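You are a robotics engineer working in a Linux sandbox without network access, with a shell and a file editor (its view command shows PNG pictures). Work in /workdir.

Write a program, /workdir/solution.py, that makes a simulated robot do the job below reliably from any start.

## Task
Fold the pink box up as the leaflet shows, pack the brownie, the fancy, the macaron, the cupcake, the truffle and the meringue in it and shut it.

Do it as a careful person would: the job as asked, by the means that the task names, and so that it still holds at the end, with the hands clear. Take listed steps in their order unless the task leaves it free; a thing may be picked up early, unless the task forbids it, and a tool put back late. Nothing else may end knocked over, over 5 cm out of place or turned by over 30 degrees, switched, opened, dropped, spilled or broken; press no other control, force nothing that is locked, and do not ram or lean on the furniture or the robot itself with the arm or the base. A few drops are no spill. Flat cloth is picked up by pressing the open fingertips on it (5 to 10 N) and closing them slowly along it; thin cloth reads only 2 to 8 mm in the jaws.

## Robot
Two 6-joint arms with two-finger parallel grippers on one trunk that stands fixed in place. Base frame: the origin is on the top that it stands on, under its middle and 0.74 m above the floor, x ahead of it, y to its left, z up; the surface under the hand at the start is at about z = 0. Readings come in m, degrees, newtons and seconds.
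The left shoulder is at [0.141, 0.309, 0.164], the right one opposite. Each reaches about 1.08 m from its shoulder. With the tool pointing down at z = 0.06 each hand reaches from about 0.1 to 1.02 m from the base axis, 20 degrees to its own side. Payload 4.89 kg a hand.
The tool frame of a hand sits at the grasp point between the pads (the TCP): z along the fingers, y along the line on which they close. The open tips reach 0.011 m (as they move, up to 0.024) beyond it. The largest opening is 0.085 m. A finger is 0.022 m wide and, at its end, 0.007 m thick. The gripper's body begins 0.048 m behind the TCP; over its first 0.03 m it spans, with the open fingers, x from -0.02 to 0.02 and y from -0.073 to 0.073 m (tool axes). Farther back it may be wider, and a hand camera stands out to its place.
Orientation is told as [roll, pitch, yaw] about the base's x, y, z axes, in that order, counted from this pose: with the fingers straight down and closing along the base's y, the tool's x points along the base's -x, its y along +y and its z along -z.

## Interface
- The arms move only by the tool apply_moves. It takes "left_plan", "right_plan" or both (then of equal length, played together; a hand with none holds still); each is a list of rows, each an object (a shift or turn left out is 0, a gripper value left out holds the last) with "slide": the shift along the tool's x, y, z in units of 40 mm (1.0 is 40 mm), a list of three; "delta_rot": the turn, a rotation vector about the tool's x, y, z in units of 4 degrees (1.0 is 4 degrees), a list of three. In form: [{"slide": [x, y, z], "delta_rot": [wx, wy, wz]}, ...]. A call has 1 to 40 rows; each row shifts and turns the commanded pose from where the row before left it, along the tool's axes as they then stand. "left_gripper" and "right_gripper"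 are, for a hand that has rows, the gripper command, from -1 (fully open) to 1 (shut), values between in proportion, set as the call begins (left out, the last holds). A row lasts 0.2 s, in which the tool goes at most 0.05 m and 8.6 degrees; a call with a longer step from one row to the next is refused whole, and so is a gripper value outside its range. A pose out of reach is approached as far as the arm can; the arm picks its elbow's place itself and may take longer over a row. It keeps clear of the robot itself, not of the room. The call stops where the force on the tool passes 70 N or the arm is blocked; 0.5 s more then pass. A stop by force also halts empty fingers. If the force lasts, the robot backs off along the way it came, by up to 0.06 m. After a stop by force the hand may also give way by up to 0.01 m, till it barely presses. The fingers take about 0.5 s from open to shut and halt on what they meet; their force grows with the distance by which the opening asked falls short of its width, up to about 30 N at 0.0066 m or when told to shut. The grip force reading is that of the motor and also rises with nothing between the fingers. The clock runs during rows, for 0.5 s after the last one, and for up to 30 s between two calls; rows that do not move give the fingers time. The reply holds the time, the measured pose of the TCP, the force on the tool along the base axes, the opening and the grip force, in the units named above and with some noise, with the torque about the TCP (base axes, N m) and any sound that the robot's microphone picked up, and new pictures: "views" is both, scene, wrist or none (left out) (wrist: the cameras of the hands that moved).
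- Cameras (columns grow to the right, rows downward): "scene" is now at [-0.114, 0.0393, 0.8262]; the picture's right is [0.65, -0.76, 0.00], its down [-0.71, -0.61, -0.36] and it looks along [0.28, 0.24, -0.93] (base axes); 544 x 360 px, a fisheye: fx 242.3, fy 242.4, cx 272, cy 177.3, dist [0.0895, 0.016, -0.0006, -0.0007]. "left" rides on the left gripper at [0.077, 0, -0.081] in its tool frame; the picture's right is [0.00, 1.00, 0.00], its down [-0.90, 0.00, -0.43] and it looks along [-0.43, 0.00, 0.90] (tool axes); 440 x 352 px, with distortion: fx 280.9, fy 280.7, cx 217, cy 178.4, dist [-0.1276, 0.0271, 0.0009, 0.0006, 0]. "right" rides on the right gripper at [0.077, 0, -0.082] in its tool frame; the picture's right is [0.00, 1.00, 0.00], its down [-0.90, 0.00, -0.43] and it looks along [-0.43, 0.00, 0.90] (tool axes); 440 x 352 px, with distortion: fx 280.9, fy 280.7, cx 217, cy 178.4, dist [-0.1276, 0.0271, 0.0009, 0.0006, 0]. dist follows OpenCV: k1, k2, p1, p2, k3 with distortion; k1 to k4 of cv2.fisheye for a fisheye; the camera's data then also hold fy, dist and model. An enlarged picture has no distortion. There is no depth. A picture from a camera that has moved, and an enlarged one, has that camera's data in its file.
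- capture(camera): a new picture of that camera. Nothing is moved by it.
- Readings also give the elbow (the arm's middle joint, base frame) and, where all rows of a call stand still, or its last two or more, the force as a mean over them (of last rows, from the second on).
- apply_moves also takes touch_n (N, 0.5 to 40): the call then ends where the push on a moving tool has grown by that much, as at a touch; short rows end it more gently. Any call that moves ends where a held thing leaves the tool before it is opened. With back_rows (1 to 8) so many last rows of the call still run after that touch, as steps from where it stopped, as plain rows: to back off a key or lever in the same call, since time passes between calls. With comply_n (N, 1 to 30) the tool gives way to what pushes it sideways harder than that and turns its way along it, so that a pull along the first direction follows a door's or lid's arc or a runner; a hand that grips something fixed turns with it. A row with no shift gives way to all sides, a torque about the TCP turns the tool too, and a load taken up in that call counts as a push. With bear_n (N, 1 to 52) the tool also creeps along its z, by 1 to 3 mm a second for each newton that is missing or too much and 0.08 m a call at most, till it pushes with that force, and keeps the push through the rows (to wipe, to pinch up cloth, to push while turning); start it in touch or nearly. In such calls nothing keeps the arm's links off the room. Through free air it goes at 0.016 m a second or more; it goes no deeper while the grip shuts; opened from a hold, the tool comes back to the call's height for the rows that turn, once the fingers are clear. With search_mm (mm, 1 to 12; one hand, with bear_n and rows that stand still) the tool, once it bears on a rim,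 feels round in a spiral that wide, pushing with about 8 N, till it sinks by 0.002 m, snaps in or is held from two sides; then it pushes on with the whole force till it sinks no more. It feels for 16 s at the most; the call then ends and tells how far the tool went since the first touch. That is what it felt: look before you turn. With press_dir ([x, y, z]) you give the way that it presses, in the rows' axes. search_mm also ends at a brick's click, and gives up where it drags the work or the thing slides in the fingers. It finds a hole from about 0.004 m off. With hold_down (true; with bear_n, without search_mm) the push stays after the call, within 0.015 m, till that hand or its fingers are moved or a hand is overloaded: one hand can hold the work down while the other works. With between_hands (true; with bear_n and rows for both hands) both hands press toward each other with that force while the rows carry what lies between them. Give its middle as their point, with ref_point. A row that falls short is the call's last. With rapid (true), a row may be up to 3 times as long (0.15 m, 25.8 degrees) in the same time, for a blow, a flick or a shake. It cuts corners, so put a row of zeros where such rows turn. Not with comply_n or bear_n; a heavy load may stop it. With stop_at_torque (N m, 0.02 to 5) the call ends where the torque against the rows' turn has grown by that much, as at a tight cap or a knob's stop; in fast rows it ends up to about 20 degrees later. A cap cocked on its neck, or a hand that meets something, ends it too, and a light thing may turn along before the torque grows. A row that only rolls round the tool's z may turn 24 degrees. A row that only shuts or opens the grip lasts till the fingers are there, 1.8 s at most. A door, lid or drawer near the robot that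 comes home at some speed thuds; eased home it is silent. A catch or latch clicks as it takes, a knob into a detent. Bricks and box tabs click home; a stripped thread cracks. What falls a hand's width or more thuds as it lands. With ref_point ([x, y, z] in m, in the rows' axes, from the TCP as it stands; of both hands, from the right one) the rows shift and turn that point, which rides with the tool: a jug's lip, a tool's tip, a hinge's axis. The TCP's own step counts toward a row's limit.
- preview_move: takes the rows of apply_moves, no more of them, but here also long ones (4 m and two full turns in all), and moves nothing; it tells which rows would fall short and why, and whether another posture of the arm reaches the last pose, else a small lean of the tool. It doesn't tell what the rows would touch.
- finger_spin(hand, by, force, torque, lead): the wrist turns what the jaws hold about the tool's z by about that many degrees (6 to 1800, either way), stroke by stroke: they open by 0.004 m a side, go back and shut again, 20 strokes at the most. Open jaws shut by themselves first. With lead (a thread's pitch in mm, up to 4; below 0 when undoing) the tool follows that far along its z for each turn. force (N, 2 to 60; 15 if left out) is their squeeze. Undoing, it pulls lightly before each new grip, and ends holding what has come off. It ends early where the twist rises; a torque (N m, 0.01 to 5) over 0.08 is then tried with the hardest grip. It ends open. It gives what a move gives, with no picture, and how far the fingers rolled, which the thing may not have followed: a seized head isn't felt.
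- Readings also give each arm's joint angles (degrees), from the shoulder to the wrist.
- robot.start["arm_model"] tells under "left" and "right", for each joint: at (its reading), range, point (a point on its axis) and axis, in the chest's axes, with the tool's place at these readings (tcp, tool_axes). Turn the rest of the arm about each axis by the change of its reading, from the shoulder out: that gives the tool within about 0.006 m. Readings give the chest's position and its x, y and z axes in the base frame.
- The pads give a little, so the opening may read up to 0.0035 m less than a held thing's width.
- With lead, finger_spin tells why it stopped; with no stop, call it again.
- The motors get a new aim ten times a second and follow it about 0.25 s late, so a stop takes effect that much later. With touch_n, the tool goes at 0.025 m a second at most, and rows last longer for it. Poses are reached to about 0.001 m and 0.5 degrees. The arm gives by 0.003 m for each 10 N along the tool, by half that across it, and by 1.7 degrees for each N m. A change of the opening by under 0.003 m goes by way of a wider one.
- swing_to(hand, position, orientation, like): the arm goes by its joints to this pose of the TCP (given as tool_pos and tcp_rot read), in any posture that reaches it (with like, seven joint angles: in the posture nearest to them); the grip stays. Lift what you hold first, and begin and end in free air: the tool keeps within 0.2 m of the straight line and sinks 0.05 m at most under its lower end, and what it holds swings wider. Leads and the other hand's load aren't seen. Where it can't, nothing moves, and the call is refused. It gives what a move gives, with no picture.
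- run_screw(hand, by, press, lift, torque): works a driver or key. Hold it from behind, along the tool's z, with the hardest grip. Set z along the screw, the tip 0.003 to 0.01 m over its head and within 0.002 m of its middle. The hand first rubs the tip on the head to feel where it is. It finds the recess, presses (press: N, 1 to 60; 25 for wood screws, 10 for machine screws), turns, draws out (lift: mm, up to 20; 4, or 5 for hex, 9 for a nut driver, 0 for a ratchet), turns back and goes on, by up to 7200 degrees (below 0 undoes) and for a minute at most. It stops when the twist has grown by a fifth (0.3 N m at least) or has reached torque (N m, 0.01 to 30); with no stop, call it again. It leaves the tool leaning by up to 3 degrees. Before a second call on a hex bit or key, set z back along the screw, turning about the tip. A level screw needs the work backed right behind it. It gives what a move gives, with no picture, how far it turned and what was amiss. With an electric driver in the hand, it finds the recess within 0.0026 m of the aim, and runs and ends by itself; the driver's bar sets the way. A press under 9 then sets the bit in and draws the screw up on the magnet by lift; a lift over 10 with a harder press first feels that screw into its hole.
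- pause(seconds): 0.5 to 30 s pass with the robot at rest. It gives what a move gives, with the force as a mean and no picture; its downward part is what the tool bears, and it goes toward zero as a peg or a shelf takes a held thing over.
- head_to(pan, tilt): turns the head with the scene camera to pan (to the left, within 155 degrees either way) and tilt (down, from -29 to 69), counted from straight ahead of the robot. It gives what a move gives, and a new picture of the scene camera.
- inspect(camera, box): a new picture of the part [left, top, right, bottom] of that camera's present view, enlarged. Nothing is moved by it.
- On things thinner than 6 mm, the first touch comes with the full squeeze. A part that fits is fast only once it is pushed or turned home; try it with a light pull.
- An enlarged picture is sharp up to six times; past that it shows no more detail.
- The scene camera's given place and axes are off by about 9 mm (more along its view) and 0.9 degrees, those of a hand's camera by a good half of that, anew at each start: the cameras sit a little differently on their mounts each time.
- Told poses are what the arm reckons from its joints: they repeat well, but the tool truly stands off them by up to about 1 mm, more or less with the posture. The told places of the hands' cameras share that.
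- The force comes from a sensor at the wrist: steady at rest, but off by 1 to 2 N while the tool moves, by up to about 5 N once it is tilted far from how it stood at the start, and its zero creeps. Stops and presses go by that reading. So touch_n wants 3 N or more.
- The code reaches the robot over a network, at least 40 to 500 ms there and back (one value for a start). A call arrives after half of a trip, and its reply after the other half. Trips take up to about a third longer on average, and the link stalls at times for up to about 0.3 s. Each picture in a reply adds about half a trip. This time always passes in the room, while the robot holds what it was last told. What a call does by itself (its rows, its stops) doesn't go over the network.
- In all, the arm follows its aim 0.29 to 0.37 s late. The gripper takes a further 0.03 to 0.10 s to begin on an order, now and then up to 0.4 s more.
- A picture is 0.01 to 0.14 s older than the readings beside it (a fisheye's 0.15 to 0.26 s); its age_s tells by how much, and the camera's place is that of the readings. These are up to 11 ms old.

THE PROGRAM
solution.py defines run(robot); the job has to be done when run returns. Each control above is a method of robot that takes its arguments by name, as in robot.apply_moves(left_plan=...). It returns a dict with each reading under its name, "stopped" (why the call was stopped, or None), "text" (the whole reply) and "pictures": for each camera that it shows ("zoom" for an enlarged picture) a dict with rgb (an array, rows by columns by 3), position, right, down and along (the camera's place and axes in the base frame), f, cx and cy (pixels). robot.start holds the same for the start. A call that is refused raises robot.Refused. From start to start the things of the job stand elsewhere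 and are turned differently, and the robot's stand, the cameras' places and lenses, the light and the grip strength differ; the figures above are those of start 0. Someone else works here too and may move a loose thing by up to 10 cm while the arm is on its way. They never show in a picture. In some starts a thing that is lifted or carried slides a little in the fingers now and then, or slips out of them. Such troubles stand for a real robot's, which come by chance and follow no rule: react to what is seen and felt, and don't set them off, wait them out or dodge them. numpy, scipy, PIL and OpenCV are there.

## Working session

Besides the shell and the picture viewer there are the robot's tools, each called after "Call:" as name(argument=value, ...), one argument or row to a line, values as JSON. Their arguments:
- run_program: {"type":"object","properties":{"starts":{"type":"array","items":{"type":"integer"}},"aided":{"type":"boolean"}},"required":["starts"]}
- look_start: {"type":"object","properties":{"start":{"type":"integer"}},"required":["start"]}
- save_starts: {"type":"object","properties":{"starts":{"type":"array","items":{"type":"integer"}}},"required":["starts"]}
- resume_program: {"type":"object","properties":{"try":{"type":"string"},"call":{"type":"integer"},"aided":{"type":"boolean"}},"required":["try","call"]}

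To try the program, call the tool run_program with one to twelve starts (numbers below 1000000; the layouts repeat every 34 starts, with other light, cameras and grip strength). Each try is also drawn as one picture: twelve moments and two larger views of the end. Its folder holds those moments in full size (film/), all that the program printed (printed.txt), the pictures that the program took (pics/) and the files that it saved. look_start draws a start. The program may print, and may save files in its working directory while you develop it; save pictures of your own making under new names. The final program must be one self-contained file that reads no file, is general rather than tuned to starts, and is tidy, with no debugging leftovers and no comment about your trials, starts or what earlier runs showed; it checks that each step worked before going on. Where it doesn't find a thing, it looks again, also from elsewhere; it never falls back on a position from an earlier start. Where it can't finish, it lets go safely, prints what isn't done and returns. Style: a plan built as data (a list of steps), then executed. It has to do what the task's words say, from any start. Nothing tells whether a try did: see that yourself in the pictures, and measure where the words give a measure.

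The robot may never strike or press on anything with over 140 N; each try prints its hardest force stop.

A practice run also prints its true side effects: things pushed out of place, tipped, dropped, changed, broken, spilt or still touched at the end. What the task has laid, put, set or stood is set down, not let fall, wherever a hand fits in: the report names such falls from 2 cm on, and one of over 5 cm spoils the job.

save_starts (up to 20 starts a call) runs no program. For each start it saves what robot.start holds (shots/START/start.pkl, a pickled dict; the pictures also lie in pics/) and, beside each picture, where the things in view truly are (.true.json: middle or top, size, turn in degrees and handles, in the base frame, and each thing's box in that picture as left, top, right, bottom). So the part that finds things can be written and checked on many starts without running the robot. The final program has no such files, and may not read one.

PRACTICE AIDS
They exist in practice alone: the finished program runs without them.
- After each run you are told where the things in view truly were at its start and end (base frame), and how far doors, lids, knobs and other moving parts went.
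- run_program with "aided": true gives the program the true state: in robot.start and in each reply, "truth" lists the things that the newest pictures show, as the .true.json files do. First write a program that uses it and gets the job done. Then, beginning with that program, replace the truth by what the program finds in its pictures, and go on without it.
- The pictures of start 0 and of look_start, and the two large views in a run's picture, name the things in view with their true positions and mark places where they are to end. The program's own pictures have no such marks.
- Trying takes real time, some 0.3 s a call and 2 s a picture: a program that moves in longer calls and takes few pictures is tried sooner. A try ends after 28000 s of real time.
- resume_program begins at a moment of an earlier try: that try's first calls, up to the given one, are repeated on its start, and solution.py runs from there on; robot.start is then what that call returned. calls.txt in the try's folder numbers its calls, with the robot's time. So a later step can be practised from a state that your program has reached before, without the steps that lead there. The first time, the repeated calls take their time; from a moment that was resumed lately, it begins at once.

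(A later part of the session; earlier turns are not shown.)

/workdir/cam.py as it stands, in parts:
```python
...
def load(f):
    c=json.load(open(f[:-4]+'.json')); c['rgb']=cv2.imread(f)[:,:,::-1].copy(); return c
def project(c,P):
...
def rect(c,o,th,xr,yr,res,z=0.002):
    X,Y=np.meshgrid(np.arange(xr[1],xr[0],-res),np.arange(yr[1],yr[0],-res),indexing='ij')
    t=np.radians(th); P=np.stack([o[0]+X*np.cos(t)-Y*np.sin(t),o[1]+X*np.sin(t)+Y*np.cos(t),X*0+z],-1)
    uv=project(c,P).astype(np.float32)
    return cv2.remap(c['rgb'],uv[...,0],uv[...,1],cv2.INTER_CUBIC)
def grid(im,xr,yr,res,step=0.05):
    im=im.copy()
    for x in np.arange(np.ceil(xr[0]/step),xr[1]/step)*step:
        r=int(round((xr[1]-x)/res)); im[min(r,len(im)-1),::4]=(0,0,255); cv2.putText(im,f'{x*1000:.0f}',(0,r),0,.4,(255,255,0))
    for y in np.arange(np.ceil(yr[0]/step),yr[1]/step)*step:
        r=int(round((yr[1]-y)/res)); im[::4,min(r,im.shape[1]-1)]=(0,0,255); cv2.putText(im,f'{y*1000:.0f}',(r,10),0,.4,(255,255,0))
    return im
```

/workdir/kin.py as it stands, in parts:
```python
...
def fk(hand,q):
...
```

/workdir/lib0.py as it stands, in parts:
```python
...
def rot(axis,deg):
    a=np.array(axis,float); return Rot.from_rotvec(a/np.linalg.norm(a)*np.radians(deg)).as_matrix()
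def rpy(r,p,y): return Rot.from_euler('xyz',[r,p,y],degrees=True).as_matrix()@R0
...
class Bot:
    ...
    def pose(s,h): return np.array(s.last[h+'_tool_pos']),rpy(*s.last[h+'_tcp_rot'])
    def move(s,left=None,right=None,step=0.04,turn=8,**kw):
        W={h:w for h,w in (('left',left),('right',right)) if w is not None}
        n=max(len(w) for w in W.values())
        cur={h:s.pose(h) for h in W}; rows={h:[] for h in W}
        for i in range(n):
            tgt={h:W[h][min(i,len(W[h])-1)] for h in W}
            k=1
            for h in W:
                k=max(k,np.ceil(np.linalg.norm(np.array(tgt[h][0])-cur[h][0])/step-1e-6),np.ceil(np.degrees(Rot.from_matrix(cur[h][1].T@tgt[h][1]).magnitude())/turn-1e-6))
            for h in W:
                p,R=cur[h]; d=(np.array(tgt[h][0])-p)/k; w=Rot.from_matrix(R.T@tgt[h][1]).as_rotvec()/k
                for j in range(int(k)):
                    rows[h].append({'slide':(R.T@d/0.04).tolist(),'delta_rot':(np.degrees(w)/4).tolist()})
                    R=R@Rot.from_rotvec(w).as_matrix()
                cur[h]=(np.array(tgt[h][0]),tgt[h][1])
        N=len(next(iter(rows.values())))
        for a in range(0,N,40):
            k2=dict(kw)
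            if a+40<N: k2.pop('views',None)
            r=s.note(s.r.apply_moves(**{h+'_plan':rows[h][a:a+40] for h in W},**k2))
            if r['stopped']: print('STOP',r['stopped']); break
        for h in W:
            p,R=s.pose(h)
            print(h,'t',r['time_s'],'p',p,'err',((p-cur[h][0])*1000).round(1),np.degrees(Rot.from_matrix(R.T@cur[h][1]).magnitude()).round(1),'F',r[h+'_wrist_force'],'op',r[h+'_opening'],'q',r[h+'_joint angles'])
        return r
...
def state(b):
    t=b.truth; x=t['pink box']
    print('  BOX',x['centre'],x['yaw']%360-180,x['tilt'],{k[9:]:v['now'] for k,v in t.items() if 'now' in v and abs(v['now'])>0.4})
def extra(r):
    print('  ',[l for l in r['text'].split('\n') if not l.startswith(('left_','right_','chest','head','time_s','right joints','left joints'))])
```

Call:
run_program(
  starts=[11],
  aided=true,
)

```text
start 11: the program ran to its end; ended at 37 s after 16 calls; force stops 0; side effects: none; picture: runs/006_start11/film.png
truly, at the start (base frame, m): pink box middle [0.102, -0.176, 0.001], turned -171.0 degrees; brownie middle [0.315, 0.255, 0.011], turned 32.0 degrees; pink box inside top [0.102, -0.177, 0.002], turned -171.0 degrees; fancy middle [0.079, 0.21, 0.012], turned 143.0 degrees; macaron middle [0.225, 0.05, 0.012], turned -107.0 degrees; cupcake middle [0.446, 0.087, 0.018], turned -100.0 degrees; truffle middle [0.5, 0.239, 0.013], turned -21.0 degrees; meringue middle [0.355, 0.428, 0.016], turned -75.0 degrees; leaflet middle [0.466, -0.183, 0.133], turned -84.0 degrees; pink box left side middle [0.228, -0.156, 0.001], turned to 0.0 degrees (shut 90.0, open 0.0); plug middle [0.25, 0.34, 0.014], turned -168.0 degrees; pink box left front ear middle [0.211, -0.051, 0.001], turned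 to -0.0 degrees (shut 90.0, open 0.0); pink box left back ear middle [0.244, -0.26, 0.001], turned to 0.0 degrees (shut 90.0, open 0.0)
truly, at the end (base frame, m): pink box middle [0.102, -0.176, 0.001], turned -171.0 degrees; brownie middle [0.315, 0.255, 0.011], turned 32.0 degrees; pink box inside top [0.102, -0.177, 0.002], turned -171.0 degrees; fancy middle [0.079, 0.21, 0.012], turned 143.0 degrees; macaron middle [0.225, 0.05, 0.012], turned -107.0 degrees; cupcake middle [0.446, 0.087, 0.018], turned -100.0 degrees; truffle middle [0.5, 0.239, 0.013], turned -21.0 degrees; meringue middle [0.355, 0.428, 0.016], turned -75.0 degrees; leaflet middle [0.466, -0.183, 0.133], turned -84.0 degrees; pink box left back ear middle [0.244, -0.26, 0.001], turned to 0.0 degrees (shut 90.0, open 0.0); pink box left lid wing middle [0.252, -0.367, 0.001], turned to 0.0 degrees (shut 90.0, open 0.0); pink box left side middle [0.228, -0.156, 0.001], turned to 0.0 degrees (shut 90.0, open 0.0); pink box back wall middle [0.119, -0.281, 0.001], turned to -0.0 degrees (shut 90.0, open 0.0); pink box lid middle [0.135, -0.381, 0.001], turned to 0.0 degrees (shut 90.0, open 0.0); pink box lid flap middle [0.15, -0.478, 0.001], turned to 0.0 degrees (shut 90.0, open 0.0); pink box left front ear middle [0.211, -0.051, 0.001], turned to -0.0 degrees (shut 90.0, open 0.0)
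truly, parts that move: pink box left side turns from 90 (shut) to 0 (open) degrees: 0 at the start, 0 to 0 on the way, 0 at the end; pink box left front ear turns from 90 (shut) to 0 (open) degrees: -0 at the start, -0 to -0 on the way, -0 at the end; pink box left back ear turns from 90 (shut) to 0 (open) degrees: 0 at the start, 0 to 0 on the way, 0 at the end; pink box inner wall turns from 90 (shut) to 0 (open) degrees: -0 at the start, -0 to -0 on the way, -0 at the end; pink box wall top turns from 90 (shut) to 0 (open) degrees: -0 at the start, -0 to -0 on the way, -0 at the end; pink box front wall turns from 90 (shut) to 0 (open) degrees: -0 at the start, -0 to -0 on the way, -0 at the end; pink box back wall turns from 90 (shut) to 0 (open) degrees: -0 at the start, -0 to -0 on the way, -0 at the end; pink box right side turns from 90 (shut) to 0 (open) degrees: 0 at the start, 0 to 0 on the way, 0 at the end
left t 4.0 p [0.3006 0.1001 0.3501] err [0.6 0.1 0.1] 0.0 F [-1.3, 0.4, 0.8] op 0.0852 q [33.5, -15.6, 0.0, 102.9, 87.3, 90.0, 33.5]
right t 4.0 p [ 0.4194 -0.25    0.4   ] err [-0.6  0.   0. ] 0.2 F [-0.9, -0.7, -0.1] op 0.0852 q [3.8, 11.0, 0.0, 70.0, 36.3, 87.2, 2.6]
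left t 7.8 p [ 0.1266 -0.1691  0.1386] err [ 24.6   6.9 118.6] 0.1 F [0.2, -1.0, 0.2] op 0.0852 q [70.5, 18.2, 0.0, 100.2, 118.5, 90.1, -10.4]
left t 23.6 p [ 0.1269 -0.1698  0.138 ] err [ 24.9   6.2 138. ] 0.0 F [-0.4, 0.1, -0.5] op 0.0852 q [70.5, 18.4, 0.0, 100.2, 118.6, 90.0, -10.5]
   []
dict_keys(['stopped', 'text', 'time_s', 'left_tool_pos', 'left_tcp_rot', 'left_wrist_force', 'left_moment', 'left_opening', 'left_grasp_force', 'left_joint angles', 'left_elbow', 'right_tool_pos', 'right_tcp_rot', 'right_wrist_force', 'right_moment', 'right_opening', 'right_grasp_force', 'right_joint angles', 'right_elbow', "left joints allow a turn about the tool's z of", 'chest position', 'chest axes', 'head pan, tilt', 'truth', 'pictures'])
left t 25.1 p [ 0.1269 -0.1698  0.138 ] err [0. 0. 1.] 0.0 F [-0.6, 0.1, -0.6] op 0.0852 q [70.5, 18.4, 0.0, 100.2, 118.6, 90.0, -10.5]
   []
left t 26.5 p [ 0.1269 -0.1698  0.138 ] err [0. 0. 2.] 0.0 F [-0.8, -0.4, -0.4] op 0.0852 q [70.5, 18.4, 0.0, 100.2, 118.6, 90.0, -10.5]
   []
left t 27.5 p [ 0.1269 -0.1698  0.138 ] err [0. 0. 3.] 0.0 F [-0.8, -0.1, -0.4] op 0.0852 q [70.5, 18.3, 0.0, 100.2, 118.6, 90.0, -10.5]
   ['left hand out of reach, approached as far as the arm can: row 1 (row 1: the arm would meet the other arm; short by 0.003 m and 0.0 degrees)']
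left t 29.3 p [ 0.1701 -0.1798  0.1351] err [0.1 0.2 0.1] 0.2 F [-1.3, 0.1, -0.4] op 0.0852 q [66.8, 20.6, 0.0, 97.5, 118.0, 89.9, -23.2]
   []
  BOX [0.102, -0.176, 0.001] 9.0 0 {}
left t 30.8 p [ 0.1702 -0.1854  0.1425] err [   0.2   14.6 -107.5] 18.0 F [-1.5, 0.7, -0.5] op 0.0852 q [68.2, 23.9, 0.0, 90.0, 107.5, 92.8, -21.6]
   ['left hand out of reach, approached as far as the arm can: row 3 (row 3: the arm would meet the other arm; short by 0.032 m and 5.0 degrees)']
  BOX [0.102, -0.176, 0.001] 9.0 0 {}
left t 35.1 p [0.2991 0.0995 0.3511] err [-0.9 -0.5  1.1] 0.2 F [-0.8, -0.1, -0.8] op 0.0852 q [33.7, -15.6, 0.0, 102.6, 86.9, 89.9, 33.8]
right t 36.9 p [ 0.3004 -0.3002  0.2997] err [ 0.4 -0.2 -0.3] 0.2 F [-0.2, -0.2, -0.1] op 0.0852 q [-2.4, -19.8, 0.0, 110.2, 65.2, 91.0, -2.2]
```

```bash
cd /workdir; cat > e1.py <<'E'
def run(robot):
    b=Bot(robot)
    b.move(right=[([.5,-.1,.40],rpy(0,0,0)),([.45,-.4,.40],rpy(0,0,-20)),([.25,-.7,.40],rpy(0,0,-70))],left=[([.3,.15,.35],rpy(0,0,0))])
    R=rpy(0,0,-90)
    b.move(left=[([.2,-.15,.25],R),([.152,-.2,.1],R),([.152,-.2,.02],R)])
    r=b.move(left=[([.152,-.2,.0],R)],touch_n=4,step=.002,views='wrist'); extra(r)
    p=b.pose('left')[0]
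    for i in range(3):
        p[2]-=.001
        r=b.move(left=[(p,R)]*3); extra(r)
    r=b.move(left=[([.2,.03,p[2]],R)],step=.01,turn=2,views='scene'); extra(r); state(b)
    r=b.move(left=[([.2,.03,.1],R),([.25,.05,.27],rpy(0,25,0))],views='wrist'); extra(r); state(b)
    for bx in ([40,0,230,190],[210,0,400,190],[40,130,230,320],[210,130,400,320]): robot.inspect(camera='left',box=bx)
    r=b.move(left=[([.25,-.17,.27],rpy(0,25,0))],views='wrist'); extra(r); state(b)
    robot.inspect(camera='left',box=[70,30,320,280])
    b.move(left=[([.3,.15,.35],rpy(0,0,0))])
    for k,v in b.truth.items():
        if 'pink' in k: print(k,v.get('centre'),v.get('pivot'),v.get('handles'))
E
cat lib0.py e1.py > solution.py
```

```text
(no output)
```

Call:
run_program(
  starts=[3],
  aided=true,
)

```text
start 3: the program ran to its end; ended at 58 s after 18 calls; force stops 0; side effects: none; picture: runs/007_start3/film.png
truly, at the start (base frame, m): pink box middle [0.152, -0.25, 0.001], turned 178.0 degrees; brownie middle [0.348, 0.095, 0.011], turned -62.0 degrees; pink box inside top [0.152, -0.251, 0.002], turned 178.0 degrees; fancy middle [0.019, 0.157, 0.012], turned -146.0 degrees; macaron middle [0.381, 0.004, 0.012], turned 34.0 degrees; cupcake middle [0.42, 0.401, 0.018], turned -161.0 degrees; meringue middle [0.462, 0.159, 0.016], turned -152.0 degrees; leaflet middle [0.443, -0.281, 0.133], turned -104.0 degrees; plug middle [0.25, 0.34, 0.014], turned -168.0 degrees; pink box left front ear middle [0.283, -0.149, 0.001], turned to -0.0 degrees (shut 90.0, open 0.0); pink box left side middle [0.279, -0.255, 0.001], turned to 0.0 degrees (shut 90.0, open 0.0)
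truly, at the end (base frame, m): pink box middle [0.152, -0.25, 0.001], turned 178.0 degrees; brownie middle [0.348, 0.095, 0.011], turned -62.0 degrees; pink box inside top [0.152, -0.251, 0.002], turned 178.0 degrees; fancy middle [0.019, 0.157, 0.012], turned -146.0 degrees; macaron middle [0.381, 0.004, 0.012], turned 34.0 degrees; cupcake middle [0.42, 0.401, 0.018], turned -161.0 degrees; truffle middle [0.148, 0.302, 0.013], turned -97.0 degrees; meringue middle [0.462, 0.159, 0.016], turned -152.0 degrees; plug middle [0.25, 0.34, 0.014], turned -168.0 degrees; pink box lid flap middle [0.139, -0.555, 0.001], turned to 0.0 degrees (shut 90.0, open 0.0); pink box inner wall middle [0.159, -0.088, 0.001], turned to -0.0 degrees (shut 90.0, open 0.0)
truly, parts that move: pink box left front ear turns from 90 (shut) to 0 (open) degrees: -0 at the start, -0 to -0 on the way, -0 at the end; pink box left side turns from 90 (shut) to 0 (open) degrees: 0 at the start, 0 to 0 on the way, 0 at the end; pink box inner wall turns from 90 (shut) to 0 (open) degrees: -0 at the start, -0 to -0 on the way, -0 at the end; pink box wall top turns from 90 (shut) to 0 (open) degrees: -0 at the start, -0 to -0 on the way, -0 at the end; pink box front wall turns from 90 (shut) to 0 (open) degrees: -0 at the start, -0 to -0 on the way, -0 at the end; pink box right front ear turns from 90 (shut) to 0 (open) degrees: -0 at the start, -0 to -0 on the way, -0 at the end; pink box right side turns from 90 (shut) to 0 (open) degrees: 0 at the start, 0 to 0 on the way, 0 at the end; pink box back wall turns from 90 (shut) to 0 (open) degrees: -0 at the start, -0 to -0 on the way, -0 at the end
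left t 6.3 p [0.3002 0.1505 0.3504] err [0.2 0.5 0.4] 0.0 F [-0.9, -0.5, -0.7] op 0.0852 q [26.5, -21.4, 0.0, 106.6, 85.1, 90.0, 26.5]
right t 6.3 p [ 0.2495 -0.6992  0.4005] err [-0.5  0.8  0.5] 0.1 F [0.3, 0.1, -0.1] op 0.0852 q [-79.2, -23.9, 0.0, 100.6, 76.8, 90.0, -9.2]
left t 9.2 p [ 0.2137 -0.1093  0.2629] err [ 61.7  90.7 242.9] 12.2 F [0.1, -0.7, -0.8] op 0.0852 q [59.7, 7.0, 0.0, 94.9, 101.7, 89.9, -18.1]
left t 40.8 p [ 0.2139 -0.1091  0.263 ] err [ 61.9  90.9 263. ] 12.3 F [0.2, -0.2, -0.1] op 0.0852 q [59.6, 6.9, 0.0, 94.9, 101.8, 89.9, -18.0]
   []
left t 42.4 p [ 0.213  -0.1096  0.2621] err [-0.9 -0.5  0.1] 0.4 F [0.2, -1.3, 0.3] op 0.0852 q [60.0, 6.9, 0.0, 95.2, 102.3, 90.4, -30.0]
   []
left t 43.8 p [ 0.2137 -0.1088  0.2611] err [-0.2  0.3  0.1] 0.3 F [-0.5, -1.6, 0.5] op 0.0852 q [59.6, 6.8, 0.0, 95.5, 102.5, 89.8, -30.4]
   []
left t 45.1 p [ 0.2145 -0.1099  0.2596] err [ 0.6 -0.8 -0.4] 0.4 F [-0.2, -1.2, -0.6] op 0.0852 q [59.6, 7.2, 0.0, 95.1, 102.0, 89.8, -30.4]
   []
left t 48.9 p [0.2001 0.0302 0.2598] err [ 0.1  0.2 -0.2] 0.0 F [0.4, -0.8, -0.4] op 0.0852 q [51.4, -12.6, 0.0, 113.9, 101.3, 90.0, -38.6]
   []
  BOX [0.152, -0.25, 0.001] -2.0 0 {}
left t 52.9 p [0.2503 0.05   0.2706] err [0.3 0.  0.6] 0.4 F [0.7, -0.8, -1.7] op 0.0852 q [35.3, -3.9, 0.0, 103.0, 78.5, 76.1, 32.9]
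   []
  BOX [0.152, -0.25, 0.001] -2.0 0 {}
left t 55.6 p [ 0.2478 -0.1706  0.2705] err [-2.2 -0.6  0.5] 0.4 F [1.1, -0.6, -1.8] op 0.0852 q [52.1, 22.0, 0.0, 73.9, 79.7, 70.6, 49.0]
   []
  BOX [0.152, -0.25, 0.001] -2.0 0 {}
left t 58.4 p [0.2998 0.1511 0.3482] err [-0.2  1.1 -1.8] 0.5 F [0.1, -1.6, -0.9] op 0.0852 q [26.2, -21.8, 0.0, 107.3, 85.8, 89.6, 26.1]
pink box [0.152, -0.25, 0.001] None None
pink box inside None None None
pink box left front ear [0.283, -0.149, 0.001] [0.282, -0.178, 0.001] [[0.273, -0.126, 0.001]]
pink box left side [0.279, -0.255, 0.001] [0.253, -0.254, 0.001] None
pink box inner wall [0.159, -0.088, 0.001] [0.158, -0.114, 0.001] [[0.159, -0.07, 0.001]]
pink box wall top [0.158, -0.116, 0.001] [0.157, -0.118, 0.001] None
pink box front wall [0.156, -0.144, 0.001] [0.155, -0.17, 0.001] None
pink box right front ear [0.03, -0.138, 0.001] [0.028, -0.167, 0.001] [[0.035, -0.115, 0.001]]
pink box right side [0.025, -0.244, 0.001] [0.051, -0.245, 0.001] None
pink box back wall [0.147, -0.355, 0.001] [0.148, -0.329, 0.001] None
pink box left back ear [0.274, -0.36, 0.001] [0.276, -0.332, 0.001] [[0.262, -0.381, 0.001]]
```

```bash
cd /workdir; cat >> lib0.py <<'E'
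def rows_to(p,R,ways,step=0.04,turn=8):
    rows=[];poses=[]
    for tp,tR in ways:
        tp=np.array(tp,float)
        k=int(max(1,np.ceil(np.linalg.norm(tp-p)/step),np.ceil(np.degrees(Rot.from_matrix(R.T@tR).magnitude())/turn)))
        d=(tp-p)/k; w=Rot.from_matrix(R.T@tR).as_rotvec()/k
        for j in range(k):
            rows.append({'slide':(R.T@d/0.04).tolist(),'delta_rot':(np.degrees(w)/4).tolist()})
            R=R@Rot.from_rotvec(w).as_matrix(); p=p+d; poses.append((p,R))
    return rows,poses
E
python3 - <<'E'
s=open('/workdir/lib0.py').read()
s=s.replace("""            if r['stopped']: print('STOP',r['stopped']); break""","""            ex=[l for l in r['text'].split('\\n') if not l.startswith(('left_','right_','chest','head','time_s','right joints','left joints','pictures'))]
            if ex: print('  !!',ex)
            if r['stopped']: print('STOP',r['stopped']); break""")
open('/workdir/lib0.py','w').write(s)
E
cat > e1.py <<'E'
def run(robot):
    b=Bot(robot)
    R=rpy(0,0,-90)
    rows,_=rows_to(*b.pose('left'),[([.2,-.15,.25],R),([.152,-.2,.1],R),([.152,-.2,.02],R)])
    t=time.time()
    r=robot.preview_move(left_plan=rows); r.pop('truth',None); print(r, time.time()-t)
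    r=b.move(left=[([.2,-.15,.25],R),([.152,-.2,.1],R),([.152,-.2,.02],R)],views='scene')
    rows,_=rows_to(*b.pose('left'),[([.0,-.0,.15],R)],step=.01)
    r=robot.preview_move(left_plan=rows); print(r['text'])
    rows,_=rows_to(*b.pose('left'),[([.0,-.0,.15],R)],step=1,turn=100)
    r=robot.preview_move(left_plan=rows); print(r['text'])
E
cat lib0.py e1.py > solution.py
```

```text
(no output)
```

Call:
resume_program(
  try="runs/007_start3",
  call=1,
)

```text
start 3: the program ran to its end; ended at 10 s after 4 calls; force stops 0; side effects: none; picture: runs/008_start3/film.png
truly, at the start (base frame, m): pink box middle [0.152, -0.25, 0.001], turned 178.0 degrees; brownie middle [0.348, 0.095, 0.011], turned -62.0 degrees; pink box inside top [0.152, -0.251, 0.002], turned 178.0 degrees; fancy middle [0.019, 0.157, 0.012], turned -146.0 degrees; macaron middle [0.381, 0.004, 0.012], turned 34.0 degrees; cupcake middle [0.42, 0.401, 0.018], turned -161.0 degrees; meringue middle [0.462, 0.159, 0.016], turned -152.0 degrees; leaflet middle [0.443, -0.281, 0.133], turned -104.0 degrees; plug middle [0.25, 0.34, 0.014], turned -168.0 degrees; pink box left front ear middle [0.283, -0.149, 0.001], turned to -0.0 degrees (shut 90.0, open 0.0); pink box left side middle [0.279, -0.255, 0.001], turned to 0.0 degrees (shut 90.0, open 0.0)
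truly, at the end (base frame, m): pink box middle [0.152, -0.25, 0.001], turned 178.0 degrees; brownie middle [0.348, 0.095, 0.011], turned -62.0 degrees; pink box inside top [0.152, -0.251, 0.002], turned 178.0 degrees; fancy middle [0.019, 0.157, 0.012], turned -146.0 degrees; macaron middle [0.381, 0.004, 0.012], turned 34.0 degrees; cupcake middle [0.42, 0.401, 0.018], turned -161.0 degrees; truffle middle [0.148, 0.302, 0.013], turned -97.0 degrees; meringue middle [0.462, 0.159, 0.016], turned -152.0 degrees; pink box wall top middle [0.158, -0.116, 0.001], turned to -0.0 degrees (shut 90.0, open 0.0); pink box inner wall middle [0.159, -0.088, 0.001], turned to -0.0 degrees (shut 90.0, open 0.0); pink box front wall middle [0.156, -0.144, 0.001], turned to -0.0 degrees (shut 90.0, open 0.0); pink box left front ear middle [0.283, -0.149, 0.001], turned to -0.0 degrees (shut 90.0, open 0.0); pink box left side middle [0.279, -0.255, 0.001], turned to 0.0 degrees (shut 90.0, open 0.0); pink box right front ear middle [0.03, -0.138, 0.001], turned to -0.0 degrees (shut 90.0, open 0.0); leaflet middle [0.443, -0.281, 0.133], turned -104.0 degrees; pink box right side middle [0.025, -0.244, 0.001], turned to 0.0 degrees (shut 90.0, open 0.0)
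truly, parts that move: pink box left front ear turns from 90 (shut) to 0 (open) degrees: -0 at the start, -0 to -0 on the way, -0 at the end; pink box left side turns from 90 (shut) to 0 (open) degrees: 0 at the start, 0 to 0 on the way, 0 at the end; pink box inner wall turns from 90 (shut) to 0 (open) degrees: -0 at the start, -0 to -0 on the way, -0 at the end; pink box wall top turns from 90 (shut) to 0 (open) degrees: -0 at the start, -0 to -0 on the way, -0 at the end; pink box front wall turns from 90 (shut) to 0 (open) degrees: -0 at the start, -0 to -0 on the way, -0 at the end; pink box right front ear turns from 90 (shut) to 0 (open) degrees: -0 at the start, -0 to -0 on the way, -0 at the end; pink box right side turns from 90 (shut) to 0 (open) degrees: 0 at the start, 0 to 0 on the way, 0 at the end
{'stopped': None, 'text': 'left hand would fall short: row 11, 12, 13, 14, 15, 16, 17 (row 11: the arm would meet the other arm; short by 0.017 m and 5.0 degrees; another posture of the arm reaches the last pose)', 'left hand would fall short': 'row 11, 12, 13, 14, 15, 16, 17 (row 11: the arm would meet the other arm; short by 0.017 m and 5.0 degrees; another posture of the arm reaches the last pose)', 'pictures': {}} 0.41632604598999023
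  !! ['left hand out of reach, approached as far as the arm can: row 11 (row 11: the arm would meet the other arm; short by 0.017 m and 5.0 degrees)']
left t 9.3 p [ 0.2137 -0.1093  0.2628] err [ 61.7  90.7 242.8] 12.1 F [0.0, 0.2, -0.6] op 0.0852 q [59.7, 7.0, 0.0, 94.9, 101.7, 89.9, -18.2]
left hand would fall short: row 21, 22, 23, 24, 25, 26, 27 (row 21: the arm would meet the robot's body; short by 0.006 m and 0.0 degrees; no clear posture reaches the last pose from here)
left hand would fall short: row 1 (row 1: the arm would meet the robot's body; short by 0.065 m and 3.0 degrees; no clear posture reaches the last pose from here)
```

```bash
cd /workdir; ls runs/008_start3/pics; cat runs/008_start3/calls.txt; python3 -c "
from kin import *
np.set_printoptions(precision=3,suppress=True)
for h,q in (('left',[59.7, 7.0, 0.0, 94.9, 101.7, 89.9, -18.2]),('right',[-79.2, -23.9, 0.0, 100.6, 76.8, 90.0, -9.2])):
    print({k:v for k,v in fk(h,q).items() if v.ndim==1})
"
```

```text
004_scene.json
004_scene.png
1 6.3 s apply_moves
2 6.4 s preview_move
3 9.3 s apply_moves
4 9.5 s preview_move
5 9.6 s preview_move
{'o': array([0.06 , 0.42 , 0.164]), 'sh': array([-0.059,  0.35 ,  0.164]), 'el': array([0.08 , 0.372, 0.586]), 'w1': array([0.274, 0.041, 0.505]), 'w2': array([ 0.164, -0.024,  0.505]), 'w3': array([ 0.214, -0.11 ,  0.505]), 'tcp': array([ 0.214, -0.109,  0.263])}
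{'o': array([ 0.06 , -0.42 ,  0.164]), 'sh': array([ 0.196, -0.394,  0.164]), 'el': array([ 0.035, -0.25 ,  0.553]), 'w1': array([ 0.106, -0.624,  0.643]), 'w2': array([ 0.231, -0.6  ,  0.643]), 'w3': array([ 0.25 , -0.699,  0.643]), 'tcp': array([ 0.25 , -0.699,  0.401])}
```

```bash
cd /workdir; cat > e1.py <<'E'
def run(robot):
    b=Bot(robot)
    RL=rot([0,0,1],90)@rpy(0,115.5,0)
    b.move(left=[([.4,.15,.42],rpy(0,0,90)),([.4,.15,.42],RL)],right=[([.45,-.4,.42],rpy(0,0,-20)),([.4,-.15,.35],rpy(0,0,0))])
    robot.inspect(camera='left',box=[127,88,307,268])
    b.move(right=[([.4,-.15,.35],rpy(0,0,90))])
    robot.inspect(camera='left',box=[127,88,307,268])
    b.move(right=[([.4,-.15,.35],rpy(0,0,90))],right_gripper=1)
    robot.inspect(camera='left',box=[127,88,307,268])
    for g in (0.95,0.9,0.8,0.5,0,-.5,-.9):
        r=b.move(right=[([.4,-.15,.35],rpy(0,0,90))],right_gripper=g); print(g,r['right_grasp_force'])
    b.move(right=[([.5,-.6,.4],rpy(0,0,0))],left=[([.35,.15,.3],rpy(0,0,0)),([.25,.1,.15],rot([0,0,1],25)@rpy(0,90,0))],views='wrist')
    b.move(left=[([.3,.0,.25],rpy(0,0,0)),([.22,-.17,.15],rot([0,0,1],-40)@rpy(0,65,0))],views='wrist')
E
cat lib0.py e1.py > solution.py
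```

```text
(no output)
```

Call:
resume_program(
  try="runs/007_start3",
  call=1,
)

```text
start 3: the program ran to its end; ended at 39 s after 15 calls; force stops 0; side effects: none; picture: runs/009_start3/film.png
truly, at the start (base frame, m): pink box middle [0.152, -0.25, 0.001], turned 178.0 degrees; brownie middle [0.348, 0.095, 0.011], turned -62.0 degrees; pink box inside top [0.152, -0.251, 0.002], turned 178.0 degrees; fancy middle [0.019, 0.157, 0.012], turned -146.0 degrees; macaron middle [0.381, 0.004, 0.012], turned 34.0 degrees; cupcake middle [0.42, 0.401, 0.018], turned -161.0 degrees; meringue middle [0.462, 0.159, 0.016], turned -152.0 degrees; leaflet middle [0.443, -0.281, 0.133], turned -104.0 degrees; plug middle [0.25, 0.34, 0.014], turned -168.0 degrees; pink box left front ear middle [0.283, -0.149, 0.001], turned to -0.0 degrees (shut 90.0, open 0.0); pink box left side middle [0.279, -0.255, 0.001], turned to 0.0 degrees (shut 90.0, open 0.0)
truly, at the end (base frame, m): pink box middle [0.152, -0.25, 0.001], turned 178.0 degrees; pink box inside top [0.152, -0.251, 0.002], turned 178.0 degrees; fancy middle [0.019, 0.157, 0.012], turned -146.0 degrees; cupcake middle [0.42, 0.401, 0.018], turned -161.0 degrees; truffle middle [0.148, 0.302, 0.013], turned -97.0 degrees; pink box left front ear middle [0.283, -0.149, 0.001], turned to -0.0 degrees (shut 90.0, open 0.0); pink box front wall middle [0.156, -0.144, 0.001], turned to -0.0 degrees (shut 90.0, open 0.0); pink box wall top middle [0.158, -0.116, 0.001], turned to -0.0 degrees (shut 90.0, open 0.0); pink box inner wall middle [0.159, -0.088, 0.001], turned to -0.0 degrees (shut 90.0, open 0.0); pink box left side middle [0.279, -0.255, 0.001], turned to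 0.0 degrees (shut 90.0, open 0.0); pink box right front ear middle [0.03, -0.138, 0.001], turned to -0.0 degrees (shut 90.0, open 0.0); pink box left back ear middle [0.274, -0.36, 0.001], turned to 0.0 degrees (shut 90.0, open 0.0); leaflet middle [0.443, -0.281, 0.133], turned -104.0 degrees; pink box back wall middle [0.147, -0.355, 0.001], turned to -0.0 degrees (shut 90.0, open 0.0); pink box right side middle [0.025, -0.244, 0.001], turned to 0.0 degrees (shut 90.0, open 0.0); pink box right back ear middle [0.021, -0.349, 0.001], turned to 0.0 degrees (shut 90.0, open 0.0)
truly, parts that move: pink box left front ear turns from 90 (shut) to 0 (open) degrees: -0 at the start, -0 to -0 on the way, -0 at the end; pink box left side turns from 90 (shut) to 0 (open) degrees: 0 at the start, 0 to 0 on the way, 0 at the end; pink box inner wall turns from 90 (shut) to 0 (open) degrees: -0 at the start, -0 to -0 on the way, -0 at the end; pink box front wall turns from 90 (shut) to 0 (open) degrees: -0 at the start, -0 to -0 on the way, -0 at the end; pink box left back ear turns from 90 (shut) to 0 (open) degrees: 0 at the start, 0 to 0 on the way, 0 at the end; pink box wall top turns from 90 (shut) to 0 (open) degrees: -0 at the start, -0 to -0 on the way, -0 at the end; pink box right front ear turns from 90 (shut) to 0 (open) degrees: -0 at the start, -0 to -0 on the way, -0 at the end; pink box right side turns from 90 (shut) to 0 (open) degrees: 0 at the start, 0 to 0 on the way, 0 at the end
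left t 12.5 p [0.4001 0.1499 0.4193] err [ 0.1 -0.1 -0.7] 0.4 F [0.6, -0.6, -1.8] op 0.0852 q [-14.4, 10.8, 0.0, 113.2, -28.6, 28.7, -59.5]
right t 12.5 p [ 0.4006 -0.1501  0.3495] err [ 0.6 -0.1 -0.5] 0.1 F [-0.3, 0.0, 0.1] op 0.0852 q [20.4, -10.6, 0.0, 99.2, 88.5, 89.9, 20.5]
right t 15.8 p [ 0.3999 -0.1499  0.3492] err [-0.1  0.1 -0.8] 0.2 F [-0.2, -0.3, 0.2] op 0.0852 q [20.5, -10.6, 0.0, 99.2, 88.4, 90.1, -69.5]
right t 17.0 p [ 0.4001 -0.15    0.3501] err [0.1 0.  0.1] 0.1 F [0.4, -0.3, -0.4] op 0.0 q [20.5, -10.6, 0.0, 99.1, 88.3, 90.0, -69.5]
right t 18.8 p [ 0.4    -0.1501  0.3502] err [ 0.  -0.1  0.2] 0.4 F [0.5, 0.1, -0.3] op 0.002 q [20.4, -10.9, 0.0, 99.4, 88.9, 89.9, -69.5]
0.95 0.0
right t 20.4 p [ 0.4001 -0.15    0.3502] err [0.1 0.  0.2] 0.1 F [0.2, -0.4, -0.4] op 0.0041 q [20.5, -10.6, 0.0, 99.1, 88.3, 90.0, -69.5]
0.9 0.1
right t 22.0 p [ 0.4001 -0.15    0.3501] err [0.1 0.  0.1] 0.1 F [0.0, -0.2, -0.3] op 0.008 q [20.5, -10.6, 0.0, 99.1, 88.3, 90.0, -69.5]
0.8 0.1
right t 22.9 p [ 0.4001 -0.15    0.3501] err [0.1 0.  0.1] 0.1 F [-0.1, -0.3, -0.6] op 0.0207 q [20.5, -10.6, 0.0, 99.1, 88.3, 90.0, -69.5]
0.5 0.1
right t 23.9 p [ 0.4001 -0.15    0.3501] err [0.1 0.  0.1] 0.4 F [0.1, 0.3, -0.3] op 0.0428 q [20.4, -10.9, 0.0, 99.4, 88.9, 89.9, -69.5]
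0 0.0
right t 25.5 p [ 0.4001 -0.15    0.35  ] err [0.1 0.  0. ] 0.1 F [-0.1, 0.1, -0.1] op 0.0639 q [20.5, -10.6, 0.0, 99.1, 88.3, 90.0, -69.5]
-0.5 0.0
right t 27.1 p [ 0.4001 -0.15    0.35  ] err [0.1 0.  0. ] 0.1 F [-0.1, -0.2, 0.0] op 0.0808 q [20.5, -10.6, 0.0, 99.1, 88.3, 90.0, -69.5]
-0.9 0.0
left t 33.6 p [0.2501 0.1004 0.1509] err [0.1 0.4 0.9] 0.1 F [3.0, -1.9, -3.5] op 0.0852 q [11.2, 25.9, 0.0, 112.9, 49.0, 53.9, 0.1]
right t 33.6 p [ 0.4998 -0.6007  0.3974] err [-0.2 -0.7 -2.6] 0.2 F [0.2, 0.5, -0.3] op 0.0808 q [-38.8, -4.3, 0.0, 86.7, 82.2, 89.9, -38.8]
left t 38.9 p [ 0.2207 -0.1676  0.15  ] err [0.7 2.4 0. ] 1.1 F [1.7, -2.0, -2.7] op 0.0852 q [56.1, 56.0, 0.0, 42.1, 35.2, 75.5, 7.6]
```

```bash
cd /workdir; ls runs/009_start3/pics/*.png; cat > tmp/g.py <<'E'
import sys; sys.path.insert(0,'.')
from cam import *
import glob
fs=sorted(glob.glob('runs/009_start3/pics/*.png'))
def vrect(c,o,u,ur,zr,res):
    Z,U=np.meshgrid(np.arange(zr[1],zr[0],-res),np.arange(ur[1],ur[0],-res),indexing='ij')
    P=np.array(o)+U[...,None]*np.array(u)+Z[...,None]*np.array([0,0,1.])
    uv=project(c,P).astype(np.float32)
    im=cv2.remap(c['rgb'],uv[...,0],uv[...,1],cv2.INTER_CUBIC)
    im=(255*(im/255.)**0.6).astype(np.uint8)
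    return grid(im,zr,ur,res,0.02 if res<0.0006 else .05)
ims=[vrect(load(f),[.4,-.15,.35],[1,0,0],(-.11,.11),(-.04,.18),.0005) for f in fs[:3]]
im2=[vrect(load(fs[3]),[0,0,0],[-.33,.94,0],(-.22,.22),(-.04,.40),.001),vrect(load(fs[4]),[0,0,0],[1,0,0],(-.22,.22),(-.04,.40),.001),vrect(load('runs/005_start11/pics/007_left.png'),[0,0,0],[0,1,0],(-.22,.22),(-.04,.40),.001)]
cv2.imwrite('tmp/m.png',np.vstack([np.hstack([i[:440,:440] for i in ims]),np.hstack([i[:440,:440] for i in im2])])[:,:,::-1])
E
python3 tmp/g.py
```

```text
runs/009_start3/pics/005_zoom.png
runs/009_start3/pics/007_zoom.png
runs/009_start3/pics/009_zoom.png
runs/009_start3/pics/019_left.png
runs/009_start3/pics/019_right.png
runs/009_start3/pics/021_left.png
```

View /workdir/tmp/m.png

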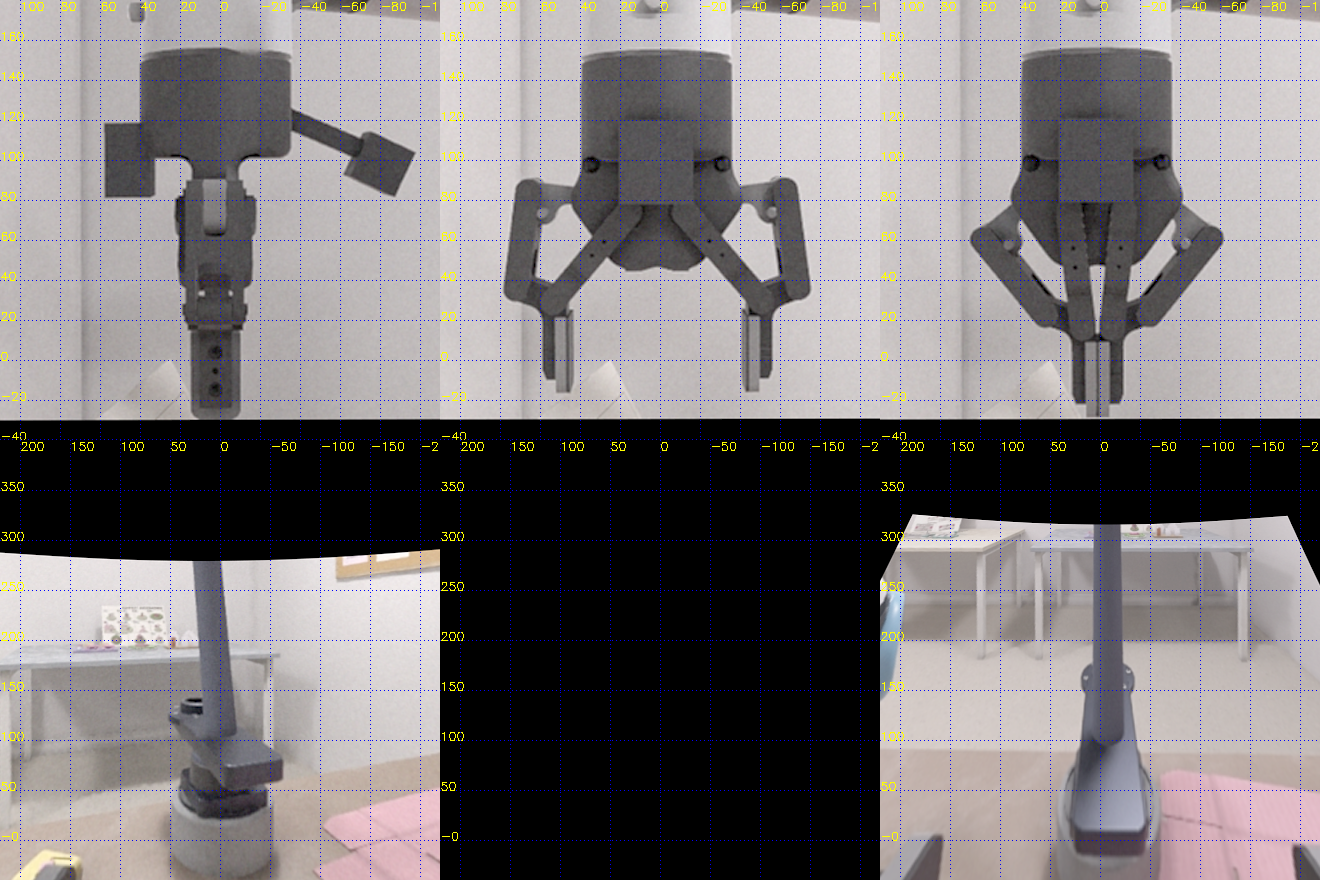

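```bash
cd /workdir; cat > e1.py <<'E'
def run(robot):
    b=Bot(robot)
    b.move(right=[([.5,-.1,.40],rpy(0,0,0)),([.5,-.6,.40],rpy(0,0,0))],left=[([.3,.15,.35],rpy(0,0,0))])
    R=rpy(0,0,-90)
    b.move(left=[([.2,-.1,.25],R),([.16,-.14,.1],R),([.16,-.14,.02],R)])
    r=b.move(left=[([.16,-.14,.0],R)],touch_n=4,step=.002)
    p=b.pose('left')[0]
    for i in range(2):
        p[2]-=.001
        r=b.move(left=[(p,R)]*3)
    r=b.move(left=[([.21,.10,p[2]],R)],step=.01,turn=2,views='scene'); state(b)
    r=b.move(left=[([.21,.10,.1],R),([.25,.05,.27],rpy(0,25,0))],views='wrist'); state(b)
    for bx in ([40,0,230,190],[210,0,400,190],[40,130,230,320],[210,130,400,320]): robot.inspect(camera='left',box=bx)
    b.move(left=[([.3,.15,.35],rpy(0,0,0))])
    r=b.move(right=[([.4,-.25,.4],rpy(0,25,0)),([.25,-.2,.27],rpy(0,25,0))],views='wrist'); state(b)
    robot.inspect(camera='right',box=[70,30,320,280])
    for k,v in b.truth.items():
        if 'lid' in k: print(k,v.get('centre'),v.get('pivot'),v.get('handles'))
E
cat lib0.py e1.py > solution.py
```

```text
(no output)
```

Call:
run_program(
  starts=[3],
  aided=true,
)

```text
start 3: the program ran to its end; ended at 31 s after 14 calls; force stops 0; side effects: none; picture: runs/010_start3/film.png
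truly, at the start (base frame, m): pink box middle [0.152, -0.25, 0.001], turned 178.0 degrees; brownie middle [0.348, 0.095, 0.011], turned -62.0 degrees; pink box inside top [0.152, -0.251, 0.002], turned 178.0 degrees; fancy middle [0.019, 0.157, 0.012], turned -146.0 degrees; macaron middle [0.381, 0.004, 0.012], turned 34.0 degrees; cupcake middle [0.42, 0.401, 0.018], turned -161.0 degrees; meringue middle [0.462, 0.159, 0.016], turned -152.0 degrees; leaflet middle [0.443, -0.281, 0.133], turned -104.0 degrees; plug middle [0.25, 0.34, 0.014], turned -168.0 degrees; pink box left front ear middle [0.283, -0.149, 0.001], turned to -0.0 degrees (shut 90.0, open 0.0); pink box left side middle [0.279, -0.255, 0.001], turned to 0.0 degrees (shut 90.0, open 0.0)
truly, at the end (base frame, m): pink box middle [0.189, -0.04, 0.001], turned 176.0 degrees; brownie middle [0.352, 0.1, 0.011], turned -59.0 degrees; pink box inside top [0.189, -0.041, 0.002], turned 176.0 degrees; fancy middle [0.019, 0.157, 0.012], turned -146.0 degrees; macaron middle [0.381, 0.004, 0.012], turned 34.0 degrees; cupcake middle [0.42, 0.401, 0.018], turned -161.0 degrees; truffle middle [0.148, 0.302, 0.013], turned -97.0 degrees; meringue middle [0.462, 0.159, 0.016], turned -152.0 degrees; leaflet middle [0.443, -0.281, 0.133], turned -104.0 degrees; pink box left lid wing middle [0.291, -0.26, 0.001], turned to 0.1 degrees (shut 90.0, open 0.0); pink box left back ear middle [0.308, -0.154, 0.001], turned to 0.0 degrees (shut 90.0, open 0.0); pink box back wall middle [0.182, -0.146, 0.001], turned to 0.0 degrees (shut 90.0, open 0.0); pink box lid middle [0.174, -0.247, 0.001], turned to 0.0 degrees (shut 90.0, open 0.0); pink box left side middle [0.316, -0.05, 0.001], turned to 0.1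 degrees (shut 90.0, open 0.0); pink box lid flap middle [0.167, -0.345, 0.001], turned to 0.0 degrees (shut 90.0, open 0.0); pink box right lid wing middle [0.056, -0.242, 0.001], turned to 0.1 degrees (shut 90.0, open 0.0)
truly, parts that move: pink box left front ear turns from 90 (shut) to 0 (open) degrees: -0 at the start, -0 to 0.2 on the way, 0.2 at the end; pink box left side turns from 90 (shut) to 0 (open) degrees: 0 at the start, 0 to 0.1 on the way, 0.1 at the end; pink box inner wall turns from 90 (shut) to 0 (open) degrees: -0 at the start, -0 to 0.2 on the way, 0.2 at the end; pink box front wall turns from 90 (shut) to 0 (open) degrees: -0 at the start, -0.1 to -0 on the way, -0.1 at the end; pink box wall top turns from 90 (shut) to 0 (open) degrees: -0 at the start, -0.1 to -0 on the way, -0.1 at the end; pink box right front ear turns from 90 (shut) to 0 (open) degrees: -0 at the start, -0 to -0 on the way, 0 at the end; pink box right side turns from 90 (shut) to 0 (open) degrees: 0 at the start, 0 to 0.1 on the way, 0.1 at the end; pink box back wall turns from 90 (shut) to 0 (open) degrees: -0 at the start, -0 to -0 on the way, 0 at the end
left t 5.1 p [0.2999 0.1501 0.3503] err [-0.1  0.1  0.3] 0.0 F [-0.5, -0.7, -0.3] op 0.0852 q [26.6, -21.4, 0.0, 106.6, 85.2, 90.0, 26.6]
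right t 5.1 p [ 0.4993 -0.6008  0.4005] err [-0.7 -0.8  0.5] 0.2 F [0.0, -0.1, -0.1] op 0.0852 q [-38.8, -4.3, 0.0, 86.3, 81.8, 89.9, -38.9]
left t 9.7 p [ 0.1602 -0.1399  0.0196] err [ 0.2  0.1 -0.4] 0.1 F [0.7, -1.2, -0.1] op 0.0852 q [66.3, 25.7, 0.0, 110.9, 136.5, 90.1, -23.7]
  !! ["stopped in row 6 (left hand): the force on the tool changed by as much as was asked; the commanded pose now lies on the row's line, as far along as the tool got"]
STOP stopped in row 6 (left hand): the force on the tool changed by as much as was asked; the commanded pose now lies on the row's line, as far along as the tool got
left t 11.5 p [ 0.1607 -0.14    0.0126] err [ 0.7  0.  12.6] 0.1 F [0.0, -0.9, 0.9] op 0.0852 q [66.2, 26.4, 0.0, 111.2, 137.6, 90.0, -23.8]
left t 12.9 p [ 0.1607 -0.14    0.0125] err [0.  0.  0.9] 0.0 F [-0.2, -0.3, 2.4] op 0.0852 q [66.2, 26.5, 0.0, 111.2, 137.6, 90.0, -23.8]
left t 14.2 p [ 0.1607 -0.14    0.0124] err [0.  0.  1.8] 0.0 F [-0.8, 0.9, 7.9] op 0.0857 q [66.2, 26.5, 0.0, 111.3, 137.7, 90.0, -23.8]
left t 20.0 p [0.2108 0.0978 0.0105] err [ 0.8 -2.2 -0.1] 0.4 F [-0.7, -5.9, 10.3] op 0.0881 q [42.5, 3.5, 0.0, 145.5, 149.3, 89.6, -47.5]
  BOX [0.189, -0.041, 0.001] -4.0 0 {}
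left t 23.8 p [0.2499 0.0511 0.2653] err [-0.1  1.1 -4.7] 0.3 F [1.4, -1.1, -1.6] op 0.0852 q [35.1, -3.7, 0.0, 103.6, 78.9, 76.0, 32.8]
  BOX [0.189, -0.04, 0.001] -4.0 0 {}
left t 26.1 p [0.2998 0.1496 0.3502] err [-0.2 -0.4  0.2] 0.3 F [-0.4, -1.5, -0.6] op 0.0852 q [26.5, -21.6, 0.0, 106.8, 85.4, 89.8, 26.5]
right t 30.2 p [ 0.2505 -0.2006  0.27  ] err [ 0.5 -0.6  0. ] 0.2 F [0.7, 0.2, 0.1] op 0.0852 q [15.5, -19.4, 0.0, 114.4, 70.9, 83.7, 14.0]
  BOX [0.189, -0.04, 0.001] -4.0 0 {}
pink box left lid wing [0.291, -0.26, 0.001] [0.271, -0.255, 0.001] [[0.307, -0.273, 0.001]]
pink box lid [0.174, -0.247, 0.001] [0.18, -0.172, 0.001] None
pink box lid flap [0.167, -0.345, 0.001] [0.168, -0.323, 0.001] [[0.166, -0.36, 0.001]]
pink box right lid wing [0.056, -0.242, 0.001] [0.077, -0.241, 0.001] [[0.039, -0.254, 0.001]]
```

```bash
cd /workdir; ls runs/010_start3/pics/*.png | tr '\n' ' '; cat > tmp/g.py <<'E'
import sys; sys.path.insert(0,'.')
from cam import *
import glob
fs=sorted(glob.glob('runs/010_start3/pics/*zoom.png'))
xr=(-.17,.17); yr=(-.35,.21); res=.0004
acc=None
for f in [fs[4],fs[2],fs[3],fs[0],fs[1]]:
    im=rect(load(f),[.189,-.04],-4.2,xr,yr,res)
    if acc is None: acc=im
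    else:
        m=cv2.erode((im.sum(2)>0).astype(np.uint8),np.ones((5,5)))>0; acc[m]=im[m]
cv2.imwrite('tmp/m.png',grid(acc,xr,yr,res,0.02)[:,:,::-1])
E
python3 tmp/g.py
```

```text
runs/010_start3/pics/000_left.png runs/010_start3/pics/000_right.png runs/010_start3/pics/000_scene.png runs/010_start3/pics/008_scene.png runs/010_start3/pics/009_left.png runs/010_start3/pics/010_zoom.png runs/010_start3/pics/011_zoom.png runs/010_start3/pics/012_zoom.png runs/010_start3/pics/013_zoom.png runs/010_start3/pics/016_right.png runs/010_start3/pics/017_zoom.png 
```

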